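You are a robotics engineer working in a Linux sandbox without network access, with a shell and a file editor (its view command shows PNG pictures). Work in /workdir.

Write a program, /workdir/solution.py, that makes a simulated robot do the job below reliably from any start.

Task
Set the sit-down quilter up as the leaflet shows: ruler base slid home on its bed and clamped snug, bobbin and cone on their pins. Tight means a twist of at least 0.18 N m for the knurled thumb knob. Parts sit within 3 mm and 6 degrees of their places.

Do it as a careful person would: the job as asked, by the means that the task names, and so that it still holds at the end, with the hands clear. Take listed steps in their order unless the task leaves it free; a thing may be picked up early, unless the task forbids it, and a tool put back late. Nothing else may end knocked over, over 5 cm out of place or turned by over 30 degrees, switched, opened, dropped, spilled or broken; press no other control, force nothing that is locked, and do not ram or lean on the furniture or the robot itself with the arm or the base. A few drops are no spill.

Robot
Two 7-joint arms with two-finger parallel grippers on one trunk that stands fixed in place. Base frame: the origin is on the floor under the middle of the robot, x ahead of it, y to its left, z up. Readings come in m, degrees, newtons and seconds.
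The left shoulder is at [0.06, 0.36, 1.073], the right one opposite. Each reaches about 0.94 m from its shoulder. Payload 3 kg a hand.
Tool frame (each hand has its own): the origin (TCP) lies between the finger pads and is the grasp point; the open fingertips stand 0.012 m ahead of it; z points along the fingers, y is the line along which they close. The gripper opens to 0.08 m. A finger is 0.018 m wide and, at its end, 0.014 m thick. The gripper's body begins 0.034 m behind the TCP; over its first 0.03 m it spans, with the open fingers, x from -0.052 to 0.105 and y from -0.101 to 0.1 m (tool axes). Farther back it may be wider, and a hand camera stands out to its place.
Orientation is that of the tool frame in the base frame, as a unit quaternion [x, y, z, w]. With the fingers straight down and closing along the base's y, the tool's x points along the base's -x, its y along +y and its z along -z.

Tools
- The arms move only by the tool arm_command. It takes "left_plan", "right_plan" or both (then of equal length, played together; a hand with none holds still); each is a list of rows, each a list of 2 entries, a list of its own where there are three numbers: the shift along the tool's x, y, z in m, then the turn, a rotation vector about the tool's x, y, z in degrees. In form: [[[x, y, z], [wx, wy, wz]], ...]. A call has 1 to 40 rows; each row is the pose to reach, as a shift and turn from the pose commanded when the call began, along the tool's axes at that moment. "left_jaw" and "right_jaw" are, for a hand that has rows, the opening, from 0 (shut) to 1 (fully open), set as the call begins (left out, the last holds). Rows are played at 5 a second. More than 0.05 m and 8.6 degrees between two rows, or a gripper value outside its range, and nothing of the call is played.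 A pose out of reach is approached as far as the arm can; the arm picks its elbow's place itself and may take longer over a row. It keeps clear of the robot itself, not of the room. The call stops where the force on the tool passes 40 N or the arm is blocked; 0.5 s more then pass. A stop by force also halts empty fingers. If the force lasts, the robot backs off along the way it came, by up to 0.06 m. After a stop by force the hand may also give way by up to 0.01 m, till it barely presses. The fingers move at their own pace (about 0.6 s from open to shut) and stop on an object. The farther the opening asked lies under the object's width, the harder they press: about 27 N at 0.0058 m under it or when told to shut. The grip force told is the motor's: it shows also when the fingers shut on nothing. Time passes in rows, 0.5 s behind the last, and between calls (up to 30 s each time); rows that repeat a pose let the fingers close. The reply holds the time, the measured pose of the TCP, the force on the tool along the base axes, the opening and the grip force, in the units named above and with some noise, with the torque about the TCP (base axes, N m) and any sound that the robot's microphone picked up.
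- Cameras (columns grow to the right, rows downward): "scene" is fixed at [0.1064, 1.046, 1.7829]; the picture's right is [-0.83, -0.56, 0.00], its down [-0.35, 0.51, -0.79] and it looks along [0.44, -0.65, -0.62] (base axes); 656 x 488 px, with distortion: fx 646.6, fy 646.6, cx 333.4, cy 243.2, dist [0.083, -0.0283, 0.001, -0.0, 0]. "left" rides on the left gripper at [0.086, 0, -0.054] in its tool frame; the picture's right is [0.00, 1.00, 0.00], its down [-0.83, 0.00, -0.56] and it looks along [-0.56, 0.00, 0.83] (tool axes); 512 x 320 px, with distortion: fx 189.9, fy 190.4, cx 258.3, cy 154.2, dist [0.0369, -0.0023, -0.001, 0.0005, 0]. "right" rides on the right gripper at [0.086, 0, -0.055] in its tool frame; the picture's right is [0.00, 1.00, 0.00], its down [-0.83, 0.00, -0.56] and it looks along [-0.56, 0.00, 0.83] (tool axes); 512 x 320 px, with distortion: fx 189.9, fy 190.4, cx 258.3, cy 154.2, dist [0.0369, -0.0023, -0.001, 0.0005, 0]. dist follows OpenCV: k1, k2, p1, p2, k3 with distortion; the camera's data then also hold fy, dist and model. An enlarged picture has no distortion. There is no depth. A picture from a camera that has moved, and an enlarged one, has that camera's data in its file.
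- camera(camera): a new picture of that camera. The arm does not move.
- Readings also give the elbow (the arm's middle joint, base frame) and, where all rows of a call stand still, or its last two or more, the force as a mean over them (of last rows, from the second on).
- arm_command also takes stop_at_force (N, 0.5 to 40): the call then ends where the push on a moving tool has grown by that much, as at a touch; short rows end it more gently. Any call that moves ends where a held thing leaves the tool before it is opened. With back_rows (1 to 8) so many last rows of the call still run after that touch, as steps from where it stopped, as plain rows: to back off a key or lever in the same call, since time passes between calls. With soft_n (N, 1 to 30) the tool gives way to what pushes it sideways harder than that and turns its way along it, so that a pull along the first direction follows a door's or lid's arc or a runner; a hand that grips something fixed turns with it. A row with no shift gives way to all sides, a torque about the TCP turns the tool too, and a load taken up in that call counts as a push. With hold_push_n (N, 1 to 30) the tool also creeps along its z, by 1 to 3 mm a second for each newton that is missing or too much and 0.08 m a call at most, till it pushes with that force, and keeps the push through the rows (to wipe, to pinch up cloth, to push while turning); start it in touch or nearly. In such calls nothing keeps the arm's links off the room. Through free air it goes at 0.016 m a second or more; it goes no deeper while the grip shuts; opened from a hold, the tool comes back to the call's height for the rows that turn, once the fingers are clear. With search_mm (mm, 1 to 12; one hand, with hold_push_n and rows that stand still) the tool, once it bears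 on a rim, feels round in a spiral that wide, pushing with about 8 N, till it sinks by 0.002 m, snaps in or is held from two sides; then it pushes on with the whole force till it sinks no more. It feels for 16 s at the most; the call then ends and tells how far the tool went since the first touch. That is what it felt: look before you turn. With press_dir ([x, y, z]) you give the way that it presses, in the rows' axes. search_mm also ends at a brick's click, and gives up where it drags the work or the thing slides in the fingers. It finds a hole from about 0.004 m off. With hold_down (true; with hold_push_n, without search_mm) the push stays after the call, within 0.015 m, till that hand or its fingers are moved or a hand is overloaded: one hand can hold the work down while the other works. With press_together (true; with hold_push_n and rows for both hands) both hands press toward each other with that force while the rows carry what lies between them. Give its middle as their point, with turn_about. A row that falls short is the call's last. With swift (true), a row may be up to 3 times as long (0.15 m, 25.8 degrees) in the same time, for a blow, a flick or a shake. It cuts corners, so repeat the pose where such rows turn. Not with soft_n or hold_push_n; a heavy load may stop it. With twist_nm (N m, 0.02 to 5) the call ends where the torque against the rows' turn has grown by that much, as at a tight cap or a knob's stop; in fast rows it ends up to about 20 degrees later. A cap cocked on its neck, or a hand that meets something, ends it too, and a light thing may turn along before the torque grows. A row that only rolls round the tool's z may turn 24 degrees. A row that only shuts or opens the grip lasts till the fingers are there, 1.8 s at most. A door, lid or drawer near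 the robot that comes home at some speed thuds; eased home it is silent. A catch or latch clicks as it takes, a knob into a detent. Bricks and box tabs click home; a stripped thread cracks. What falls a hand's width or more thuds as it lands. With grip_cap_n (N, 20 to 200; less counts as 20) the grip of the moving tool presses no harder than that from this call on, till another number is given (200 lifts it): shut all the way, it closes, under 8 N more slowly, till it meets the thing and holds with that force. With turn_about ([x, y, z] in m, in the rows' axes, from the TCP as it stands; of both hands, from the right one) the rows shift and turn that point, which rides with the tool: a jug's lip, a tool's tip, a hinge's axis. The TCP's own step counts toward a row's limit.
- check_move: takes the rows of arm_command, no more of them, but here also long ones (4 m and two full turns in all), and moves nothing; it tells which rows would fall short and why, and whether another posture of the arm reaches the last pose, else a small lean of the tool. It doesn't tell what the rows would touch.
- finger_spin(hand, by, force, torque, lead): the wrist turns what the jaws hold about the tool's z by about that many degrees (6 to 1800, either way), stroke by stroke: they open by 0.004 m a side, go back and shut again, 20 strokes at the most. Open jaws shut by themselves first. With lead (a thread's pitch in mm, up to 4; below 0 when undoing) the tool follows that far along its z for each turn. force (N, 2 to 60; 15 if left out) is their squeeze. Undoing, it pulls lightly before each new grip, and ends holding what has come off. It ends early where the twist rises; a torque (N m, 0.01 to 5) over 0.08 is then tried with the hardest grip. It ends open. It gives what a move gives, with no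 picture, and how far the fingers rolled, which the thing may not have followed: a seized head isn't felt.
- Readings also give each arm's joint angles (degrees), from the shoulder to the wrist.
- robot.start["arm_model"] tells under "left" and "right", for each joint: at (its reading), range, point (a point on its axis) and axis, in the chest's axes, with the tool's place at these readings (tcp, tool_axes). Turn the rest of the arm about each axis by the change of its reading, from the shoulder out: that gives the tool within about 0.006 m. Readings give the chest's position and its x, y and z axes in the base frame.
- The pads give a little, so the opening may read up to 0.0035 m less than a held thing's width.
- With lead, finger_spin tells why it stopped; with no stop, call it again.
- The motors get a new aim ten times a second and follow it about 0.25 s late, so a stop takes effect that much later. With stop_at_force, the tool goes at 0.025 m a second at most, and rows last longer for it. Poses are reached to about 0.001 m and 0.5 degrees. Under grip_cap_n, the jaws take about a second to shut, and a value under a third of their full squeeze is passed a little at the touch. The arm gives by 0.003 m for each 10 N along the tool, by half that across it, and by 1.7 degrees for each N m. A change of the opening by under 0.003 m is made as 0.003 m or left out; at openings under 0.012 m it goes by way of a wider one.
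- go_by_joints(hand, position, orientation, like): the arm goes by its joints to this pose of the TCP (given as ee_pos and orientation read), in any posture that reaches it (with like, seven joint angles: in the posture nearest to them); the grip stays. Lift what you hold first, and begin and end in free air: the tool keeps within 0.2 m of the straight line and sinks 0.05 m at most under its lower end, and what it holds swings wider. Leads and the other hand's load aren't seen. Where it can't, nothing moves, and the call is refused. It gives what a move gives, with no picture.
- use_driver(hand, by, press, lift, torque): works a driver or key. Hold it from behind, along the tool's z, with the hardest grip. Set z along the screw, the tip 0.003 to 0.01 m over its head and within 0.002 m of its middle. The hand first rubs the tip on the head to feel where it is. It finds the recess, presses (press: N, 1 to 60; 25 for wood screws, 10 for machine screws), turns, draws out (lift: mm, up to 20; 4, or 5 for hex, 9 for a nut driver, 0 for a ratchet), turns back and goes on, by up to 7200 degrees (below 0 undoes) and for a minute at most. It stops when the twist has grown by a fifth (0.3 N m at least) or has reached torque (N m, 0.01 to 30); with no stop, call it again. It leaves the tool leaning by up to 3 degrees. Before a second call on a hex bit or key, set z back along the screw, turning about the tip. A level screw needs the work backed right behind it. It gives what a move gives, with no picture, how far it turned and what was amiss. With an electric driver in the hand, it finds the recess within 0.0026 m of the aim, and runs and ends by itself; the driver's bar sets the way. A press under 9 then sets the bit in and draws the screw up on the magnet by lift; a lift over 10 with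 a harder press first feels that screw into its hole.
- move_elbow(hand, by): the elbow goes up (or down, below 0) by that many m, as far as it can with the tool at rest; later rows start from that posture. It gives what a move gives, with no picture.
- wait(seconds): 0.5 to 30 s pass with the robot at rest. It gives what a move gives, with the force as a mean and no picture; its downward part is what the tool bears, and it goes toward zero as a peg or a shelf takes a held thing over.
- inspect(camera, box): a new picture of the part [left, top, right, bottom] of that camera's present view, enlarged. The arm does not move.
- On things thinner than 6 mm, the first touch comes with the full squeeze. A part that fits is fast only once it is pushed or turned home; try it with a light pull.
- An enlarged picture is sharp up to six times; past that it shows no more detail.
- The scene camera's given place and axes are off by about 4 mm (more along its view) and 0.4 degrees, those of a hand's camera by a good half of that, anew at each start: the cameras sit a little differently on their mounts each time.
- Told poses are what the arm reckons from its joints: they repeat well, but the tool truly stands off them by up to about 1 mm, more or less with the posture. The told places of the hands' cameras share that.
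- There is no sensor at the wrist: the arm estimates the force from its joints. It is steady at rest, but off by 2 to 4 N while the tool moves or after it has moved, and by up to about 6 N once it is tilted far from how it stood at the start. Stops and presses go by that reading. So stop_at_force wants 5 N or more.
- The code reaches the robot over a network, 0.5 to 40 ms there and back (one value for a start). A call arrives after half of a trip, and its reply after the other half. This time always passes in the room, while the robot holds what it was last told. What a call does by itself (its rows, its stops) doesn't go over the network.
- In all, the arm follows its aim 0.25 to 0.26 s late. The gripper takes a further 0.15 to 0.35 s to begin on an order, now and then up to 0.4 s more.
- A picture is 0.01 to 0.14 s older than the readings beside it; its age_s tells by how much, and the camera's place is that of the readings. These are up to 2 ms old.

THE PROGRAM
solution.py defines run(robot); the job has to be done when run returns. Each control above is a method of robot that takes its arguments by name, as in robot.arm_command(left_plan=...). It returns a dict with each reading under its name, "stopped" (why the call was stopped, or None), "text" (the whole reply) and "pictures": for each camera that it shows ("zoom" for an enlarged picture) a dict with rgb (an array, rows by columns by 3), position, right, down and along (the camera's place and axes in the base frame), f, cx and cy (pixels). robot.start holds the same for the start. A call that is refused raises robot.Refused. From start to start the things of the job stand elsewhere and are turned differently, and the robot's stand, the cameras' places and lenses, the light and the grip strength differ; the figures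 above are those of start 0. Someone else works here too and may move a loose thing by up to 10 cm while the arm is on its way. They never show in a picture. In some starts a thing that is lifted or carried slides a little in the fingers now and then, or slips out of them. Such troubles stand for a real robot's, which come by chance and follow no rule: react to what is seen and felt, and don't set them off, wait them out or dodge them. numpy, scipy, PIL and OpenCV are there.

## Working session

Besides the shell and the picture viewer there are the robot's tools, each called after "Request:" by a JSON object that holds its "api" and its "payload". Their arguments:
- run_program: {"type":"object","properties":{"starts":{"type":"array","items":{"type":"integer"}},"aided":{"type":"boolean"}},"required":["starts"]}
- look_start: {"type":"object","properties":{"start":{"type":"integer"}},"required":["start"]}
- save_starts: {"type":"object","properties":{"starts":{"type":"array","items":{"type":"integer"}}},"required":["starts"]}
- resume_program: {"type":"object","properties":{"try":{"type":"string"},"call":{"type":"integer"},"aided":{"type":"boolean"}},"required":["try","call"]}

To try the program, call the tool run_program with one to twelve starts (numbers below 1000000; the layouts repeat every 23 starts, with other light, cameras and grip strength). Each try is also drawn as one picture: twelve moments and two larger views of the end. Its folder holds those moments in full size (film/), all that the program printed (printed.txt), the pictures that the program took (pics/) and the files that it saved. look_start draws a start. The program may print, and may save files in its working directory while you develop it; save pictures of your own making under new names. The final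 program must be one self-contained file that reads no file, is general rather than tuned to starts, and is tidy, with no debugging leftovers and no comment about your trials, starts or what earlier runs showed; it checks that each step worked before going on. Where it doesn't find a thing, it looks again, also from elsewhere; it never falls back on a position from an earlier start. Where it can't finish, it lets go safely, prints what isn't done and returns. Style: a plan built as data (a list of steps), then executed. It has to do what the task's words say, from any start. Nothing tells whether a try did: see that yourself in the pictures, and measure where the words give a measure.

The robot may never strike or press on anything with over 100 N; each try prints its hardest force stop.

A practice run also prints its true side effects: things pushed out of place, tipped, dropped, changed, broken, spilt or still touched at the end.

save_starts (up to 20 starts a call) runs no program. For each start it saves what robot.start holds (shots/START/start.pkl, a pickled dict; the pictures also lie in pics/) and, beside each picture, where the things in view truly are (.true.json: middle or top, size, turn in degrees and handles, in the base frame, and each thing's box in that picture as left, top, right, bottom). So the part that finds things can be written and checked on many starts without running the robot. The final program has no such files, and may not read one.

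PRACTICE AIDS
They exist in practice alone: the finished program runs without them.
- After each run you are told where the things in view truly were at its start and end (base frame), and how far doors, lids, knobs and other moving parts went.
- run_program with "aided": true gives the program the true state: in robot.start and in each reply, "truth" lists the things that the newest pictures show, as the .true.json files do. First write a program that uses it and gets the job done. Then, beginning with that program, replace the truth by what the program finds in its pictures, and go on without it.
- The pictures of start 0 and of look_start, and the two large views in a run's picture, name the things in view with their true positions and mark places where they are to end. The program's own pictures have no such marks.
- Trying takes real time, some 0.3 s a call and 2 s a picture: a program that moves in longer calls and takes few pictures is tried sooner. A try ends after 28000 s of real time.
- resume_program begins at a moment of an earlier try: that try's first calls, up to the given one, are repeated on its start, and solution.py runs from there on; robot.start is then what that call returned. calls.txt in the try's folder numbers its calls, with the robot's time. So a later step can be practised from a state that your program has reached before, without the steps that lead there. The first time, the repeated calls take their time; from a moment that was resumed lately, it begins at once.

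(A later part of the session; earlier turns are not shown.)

```bash
cd /workdir/dev; cat x0.py y0.py logrob.py z6.py; cat tr.sh pic.py; cat g.py
```

```text
import pickle
def viewpose(point,az,el,dist,roll=0):
    d=turn(Z,az)[:3,:3]@vec(np.cos(np.radians(el)),0,-np.sin(np.radians(el)))
    return aimed(point-dist*d,d,turn(Z,az)[:3,:3]@Y)@turn(Z,roll)@inv(NOMINAL_MOUNT)
def up(P,h): return moved(P,h*Z)
def scenezoom(J,point,r):
    p=J.left.robot.start['pictures']['scene']; d=point-p['position']
    u=p['cx']+p['f']*(d@p['right'])/(d@p['along']); v=p['cy']+p['f']*(d@p['down'])/(d@p['along']); w=p['f']*r/(d@p['along'])
    J.left.call('inspect',camera='scene',box=[int(max(0,u-1.34*w)),int(max(0,v-w)),int(min(655,u+1.34*w)),int(min(487,v+w))])
def save(J,name='state'):
    r=J.left.robot
    extra={k:v for k,v in J.__dict__.items() if k not in('room','hands','left','right','poses','views')}
    pickle.dump(dict(start=r.start,room={k:[(b.half,b.corner,b.pose) for b in v] for k,v in J.room.things.items()},front=J.room.table_front,extra=extra,poses={p.name:P for p,P in J.poses.items()},
        hands=[dict(mount=h.mount,aim=h.aim,seat=h.seat,trail=h.trail[-40:],width=h.width,part=h.part and h.part.name) for h in J.hands]),open(name+'.pkl','wb'))
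    print('SAVED',name,'at call',r.n)
def restore(robot,cls,path):
    S=pickle.load(open(f'/workdir/runs/{path}.pkl','rb')); now=dict(robot.start); robot.start=S['start']
    J=cls(robot); J.left.readings.update(now); J.room.things={k:[Block(-h,h,c,p) for h,c,p in v] for k,v in S['room'].items()}; J.room.table_front=S['front']; J.__dict__.update(S['extra'])
    names={p.name:p for p in LOOSE+[BOARD]}
    J.poses={names[k]:v for k,v in S['poses'].items()}
    for h,d in zip(J.hands,S['hands']): h.__dict__.update(d); h.part=names.get(d['part'])
    return J
def roll_of(J,hand,tag):
    B=J.poses[BASE]; P=J.on_stud(JAW,B,0.039); hid=[b.at(B) for b in PLATE_BLOCKS]
    v=hand.look(JAW.centre(P),0.06); s=P
    for k in range(2): s,sh=fit(JAW.features,s,[v],level(0.004,0.003,3,8),0.005,hid)
    print('ROLL',tag,round(sh,2),(s[:3,3]-P[:3,3])*1000,rotation_to(P,s))
def resume_run(path, first):
    def run(robot):
        job = restore(robot, Job, path)
        Job0 = globals()['Job']; globals()['Job'] = lambda robot: job
        for n in ('take_stock','recover','stand_clear'): setattr(globals()['Job'], n, getattr(Job0, n))
        del PLAN[:first]
        global save
        s0 = save; save = lambda J, name: s0(J, f"step{int(name[4:]) + first}")
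        run0(robot)
    return run
run0 = run


# ---- development harness
import pickle as _pk
BUDGET=1400
class _Log:
    def __init__(s,robot):
        s._r=robot; s.start=robot.start; s.Refused=robot.Refused; s._f=open('log.pkl','wb'); _pk.dump(('start',{},robot.start),s._f); s._f.flush(); s.n=0
    def __getattr__(s,name):
        fn=getattr(s._r,name)
        def call(**k):
            s.n+=1
            if s.n>BUDGET: raise RuntimeError('call budget spent')
            try: r=fn(**k)
            except s.Refused as e:
                print(f'[{s.n}] {name} REFUSED {e}'); raise
            _pk.dump((name,k,dict(r)),s._f); s._f.flush()
            if name not in('inspect','camera','check_move'):
                for h in ('left','right'):
                    if h+'_plan' in k or k.get('hand')==h or (name=='wait' and h=='left'):
                        o={a:(round(b,3) if isinstance(b,float) else b) for a,b in k.items() if not a.endswith('_plan') and a not in('position','orientation','like','hand','press_dir')}
                        print(f"[{s.n}] {name[:3]} {h[0]}{len(k.get(h+'_plan',[]))} t{r['t']:.0f} {r[h+'_ee_pos']} F{r.get(h+'_mean force',r[h+'_force'])} M{r[h+'_wrist_torque']} g{r[h+'_finger_gap']}/{r[h+'_grasp_force']} q{[round(x) for x in r[h+'_joint angles']]} {o or ''} {'STOP '+str(r['stopped']) if r['stopped'] else ''}".replace(', ',','))
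                extra=[l for l in r['text'].split('\n') if not l.startswith(('t:','left_','right_','chest')) and 'joints allow a turn' not in l and 'stops so far' not in l]
                if extra: print('      ',extra)
            return r
        return call
_run=run
def run(robot):
    np.set_printoptions(precision=4,suppress=True,linewidth=160)
    import contextlib,traceback,time
    t0=time.process_time()
    with open('trace.txt','w',buffering=1) as f, contextlib.redirect_stdout(f):
        try: _run(_Log(robot))
        except Exception: traceback.print_exc(file=f)
    print('cpu %.0f'%(time.process_time()-t0), open('trace.txt').read().strip().split('\n')[-1][:200])
_push_on, _grasp = Job.push_on, Job.grasp
def grasp(self, hand, part, grip):
    if part in (WASHER, KNOB):
        goal = self.poses[part] @ grip.pose
        hand.slide(goal, step=0.008, stop_at_force=12)
        hand.look(part.centre(self.poses[part]), 1.3 * part.radius + 0.008)
        pickle.dump(dict(n=hand.robot.n, pose=self.poses[part], mount=hand.mount, bias=hand.bias, side=hand.side, grip=grip.pose), open(f'grasp_{part.name}.pkl', 'wb'))
    return _grasp(self, hand, part, grip)
def push_on(self, hand, pose, base):
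    part, start = hand.part, hand.aim
    spin = frame((inv(self.stud_goal(part).pose) @ pose)[:3, :3])
    def tool(depth, y, z):
        return self.on_stud(part, moved(base, (0, y / 1000, z / 1000)), depth / 1000) @ spin @ inv(hand.seat)
    rec = dict(n=hand.robot.n, seat=hand.seat, base=base, spin=spin, rows=[])
    def trial(y, z):
        hand.go(tool(-5, y, z), step=0.008); hand.settle(hand.aim)
        F = []; ds = (-3, -1, 0.5, 2, 3.5, 5, 6.5, 8); P = []
        for d in ds:
            hand.slide(tool(d, y, z), step=0.001, rest=3, stop_at_force=8)
            F.append(hand.read('mean force')); P.append((inv(self.on_stud(part, base, 0)) @ hand.load)[:3, 3])
            P[-1] = 1000 * (hand.load[:3, 3] - self.on_stud(part, base, 0)[:3, 3])
            if len(F) > 2 and F[0][0] / 2 + F[1][0] / 2 - F[-1][0] > 3.5: break
        F = np.array(F); F -= F[:2].mean(0)
        hand.look(part.centre(hand.load), 0.035)
        print('GRID', part.name, 'y%.1f z%.1f' % (y, z), 'at', np.round(np.mean(P[:3], 0)[1:], 1), 'depth', d, 'Fx', np.round(-F[2:, 0]).astype(int).tolist(), 'Fyz', np.round(F[-1, 1:], 1), 'end', np.round(P[-1], 1), hand.gap)
        rec['rows'].append((hand.robot.n, y, z, d, F, P))
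        return d - 0.3 * max(0, -F[2:, 0].min())
    Zs = (0, -0.8, 0.8, -1.6, 1.6, -2.4, 2.4)
    S = np.array([trial(0, z) for z in Zs]); w = np.exp(S - S.max()); z = float(w @ Zs / w.sum())
    Ys = (-0.7, 0.7, -1.4, 1.4)
    S = np.array([trial(y, z) for y in Ys] + [S.max()]); w = np.exp(S - S.max()); y = float(w @ (Ys + (0,)) / w.sum())
    print('BEST', part.name, round(y, 2), round(z, 2))
    hand.go(tool(-8, y, z), start, step=0.005)
    pickle.dump(rec, open(f'grid_{part.name}.pkl', 'wb'))
    if part is WASHER: _push_on(self, hand, pose, moved(base, (0, y / 1000, z / 1000 - 0.0004)))
Job.push_on, Job.grasp = push_on, grasp
PLAN[4:] = PLAN[5:7]
TRIES = 2
#!/bin/bash
# tr.sh [dir] : trace without the plain moves, runs of plans, poor matches, strokes
d=${1:-$(ls -d /workdir/runs/*_start* | tail -1)}; grep -E -v "^\[|^SAVED|torque grew" $d/trace.txt | awk '
function flush(){ if(n)print p" (x"n")"; n=0; if(m)print "    ("m" poor matches)"; m=0; if(f!="")print "   feel"f; f=""; if(s!="")print "   strokes "s; s=""}
/^plan/{p=$0;n++;next} /^ +match/{if($NF<0.4){m++;next}} /^ +feel/{f=f" "$3; next} /^ +stroke/{s=s $3; next} {flush(); print} END{flush()}' | cut -c1-${W:-150}; grep -E 'STOP|REFUSED' $d/trace.txt | grep -v twist_nm | sed -E 's/ M\[.*STOP stopped/ /' | cut -c1-170
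import sys,glob,devlib as D,cv2
d=glob.glob('/workdir/runs/'+sys.argv[1]+'*')[0]; L=D.readlog(d); want=[]
for a in sys.argv[3:]:
    if '-' in a: i,j=map(int,a.split('-')); want+=[k for k in range(i,min(j+1,len(L))) if L[k][0]=='inspect']
    else: want.append(int(a))
z=[L[i][2]['pictures']['zoom']['rgb'] for i in want]; z=[p if p.shape[1]==512 else cv2.resize(p,(512,320),interpolation=cv2.INTER_AREA) for p in z]
print(want); D.show(z,int(sys.argv[2]))
import os,sys,glob,json
exec(''.join(open(f).read() for f in sorted(glob.glob('/workdir/dev/[a-z]_*.py'))))
import devlib as D, lib0
from scipy.optimize import least_squares
G=globals()
DM=shift(0.00063,-0.00029,0.00205)@turn(vec(0.16,0.322,-0.048),1)
def V4(run,i,dm=DM):
    f=glob.glob('/workdir/runs/%03d_start0/pics/%03d_*.png'%(run,i))[0][:-4]
    p=lib0.load(f); return View(p,camera_pose(p)@dm)
def VL(L,i,dm=DM):
    p=L[i][2]['pictures']['zoom']; return View(p,camera_pose(p)@dm)
def tri(obs):
    M=np.zeros((3,3)); b=np.zeros(3)
    for v,u in obs:
        d=unit(v.rays(u)); Q=np.eye(3)-np.outer(d,d); M+=Q; b+=Q@v.eye
    return np.linalg.solve(M,b)
def wire(view,solids,pose,im=None,k=1,col=(255,0,0)):
    im=cv2.resize(view.rgb.astype(np.uint8),None,fx=k,fy=k,interpolation=cv2.INTER_CUBIC) if im is None else im
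    for s in solids:
        u=np.clip((view.project(apply(pose,s))+.5)*k-.5,-3000,3000)
        for ring in u: cv2.polylines(im,[np.round(ring*8).astype(np.int32)],True,col,1,cv2.LINE_AA,3)
        if len(s[0])<=8:
            for a,b in zip(*u): cv2.line(im,tuple(np.round(a*8).astype(int)),tuple(np.round(b*8).astype(int)),col,1,cv2.LINE_AA,3)
    return im
from scipy.spatial import cKDTree
def bundle(make,p0,views,reaches=(8,5,3,2.5,2.5),fixed=(),sig=3):
    names=[k for k in p0 if k not in fixed]; p=dict(p0)
    for reach in reaches:
        obs=[]
        F,pose=make(p)
        for vi,v in enumerate(views):
            for fi,f in enumerate(F):
                pts,n=visible_edges(f,pose,v,4,())
                if len(pts)<3: continue
                u=v.project(apply(pose,pts)); e,c=find_edges(v,f.tint,u,n,reach); obs.append((vi,fi,u,n,e,c))
        def off(q):
            F,pose=make(q); out=[]
            for vi,fi,u,n,e,c in obs:
                pts,m=F[fi].edges(pose,views[vi],1); w=views[vi].project(apply(pose,pts))
                j=cKDTree(np.c_[w,m*10]).query(np.c_[u,n*10])[1]; out.append(np.sum((w[j]-u)*m[j],1))
            return np.concatenate(out)
        o0=off(p); J=np.array([np.clip((off({**p,k:p[k]+0.1})-o0)/0.1,-15,15) for k in names]).T
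        e=np.concatenate([o[4] for o in obs]); c=np.concatenate([o[5] for o in obs]); d=np.zeros(len(names))
        for tol in (1,.5,.3,.25,.25):
            w=c/(1+((e-J@d)/(tol*reach))**2)**2/reach**2
            H=J.T*w@J+np.eye(len(names))/sig**2
            d=np.linalg.solve(H,J.T@(w*e)-np.array([p[k]-p0[k] for k in names])/sig**2)
        for k,x in zip(names,d): p[k]+=x
    print('share',np.mean(c*(abs(e-J@d)<1.3)).round(2),' '.join(f'{k}={p[k]:.2f}±{s:.2f}' for k,s in zip(names,np.sqrt(np.diag(inv(H))))))
    return p
def along_x(s): return s[...,[2,0,1]]
def along_y(s): return s[...,[1,2,0]]
def mm(*a): return np.array(a,float)/1000
def dots(views,F,pose,cols=3,k=1,name='a',hiders=()):
    ims=[]
    for v in views:
        im=cv2.resize(v.rgb.astype(np.uint8),None,fx=k,fy=k,interpolation=cv2.INTER_CUBIC)
        for f in F:
            p,n=visible_edges(f,pose,v,5/k,hiders)
            for u in (v.project(apply(pose,p))+.5)*k-.5: cv2.circle(im,tuple(np.round(u*8).astype(int)),6,(255,0,0),-1,cv2.LINE_AA,3)
        ims.append(im)
    D.show(ims,cols,name)
import pickle,types
def fake(s):
    S=pickle.load(open('/workdir/dev/survey.pkl','rb'))[s]
    rb=types.SimpleNamespace(start=pickle.load(open(f'/workdir/shots/{s}/start.pkl','rb')))
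    room=Room(); rd=dict(rb.start); L=Hand(rb,'left',room,rd); R=Hand(rb,'right',room,rd); L.other=R; R.other=L
    M=on_plane(*S['M'][:2,3],TABLE,yaw_of(S['M']))
    room.things['table']=[b.at(M) for b in (TABLE_TOP,TABLE_FRAME,*REGULATOR)]
    room.things['machine']=[b.at(M) for b in MACHINE_BLOCKS+PINS]
    return S,M,room,L,R
exec(open('/workdir/dev/x0.py').read())
def revive(path,cls=None):
    d=glob.glob('/workdir/runs/'+path.split('/')[0]+'_*')[0]; L=D.readlog(d)
    S=pickle.load(open(d+'/'+path.split('/')[1]+'.pkl','rb'))
    return L,lambda n:restore(types.SimpleNamespace(start=state_at(L,n)),cls or Job,d.split('/')[-1]+'/'+path.split('/')[1])
def state_at(L,n):
    s={}
    for _,_,r in L[:n+1]: s.update(r)
    return s
def view_at(J,L,n):
    h=getattr(J,L[n][1]['camera']); old=dict(h.readings); h.readings.update(state_at(L,n))
    h.call=lambda *a,**k:L[n][2]; v=h.picture([0,0,1,1]); del h.call; h.readings.update(old); return v
```

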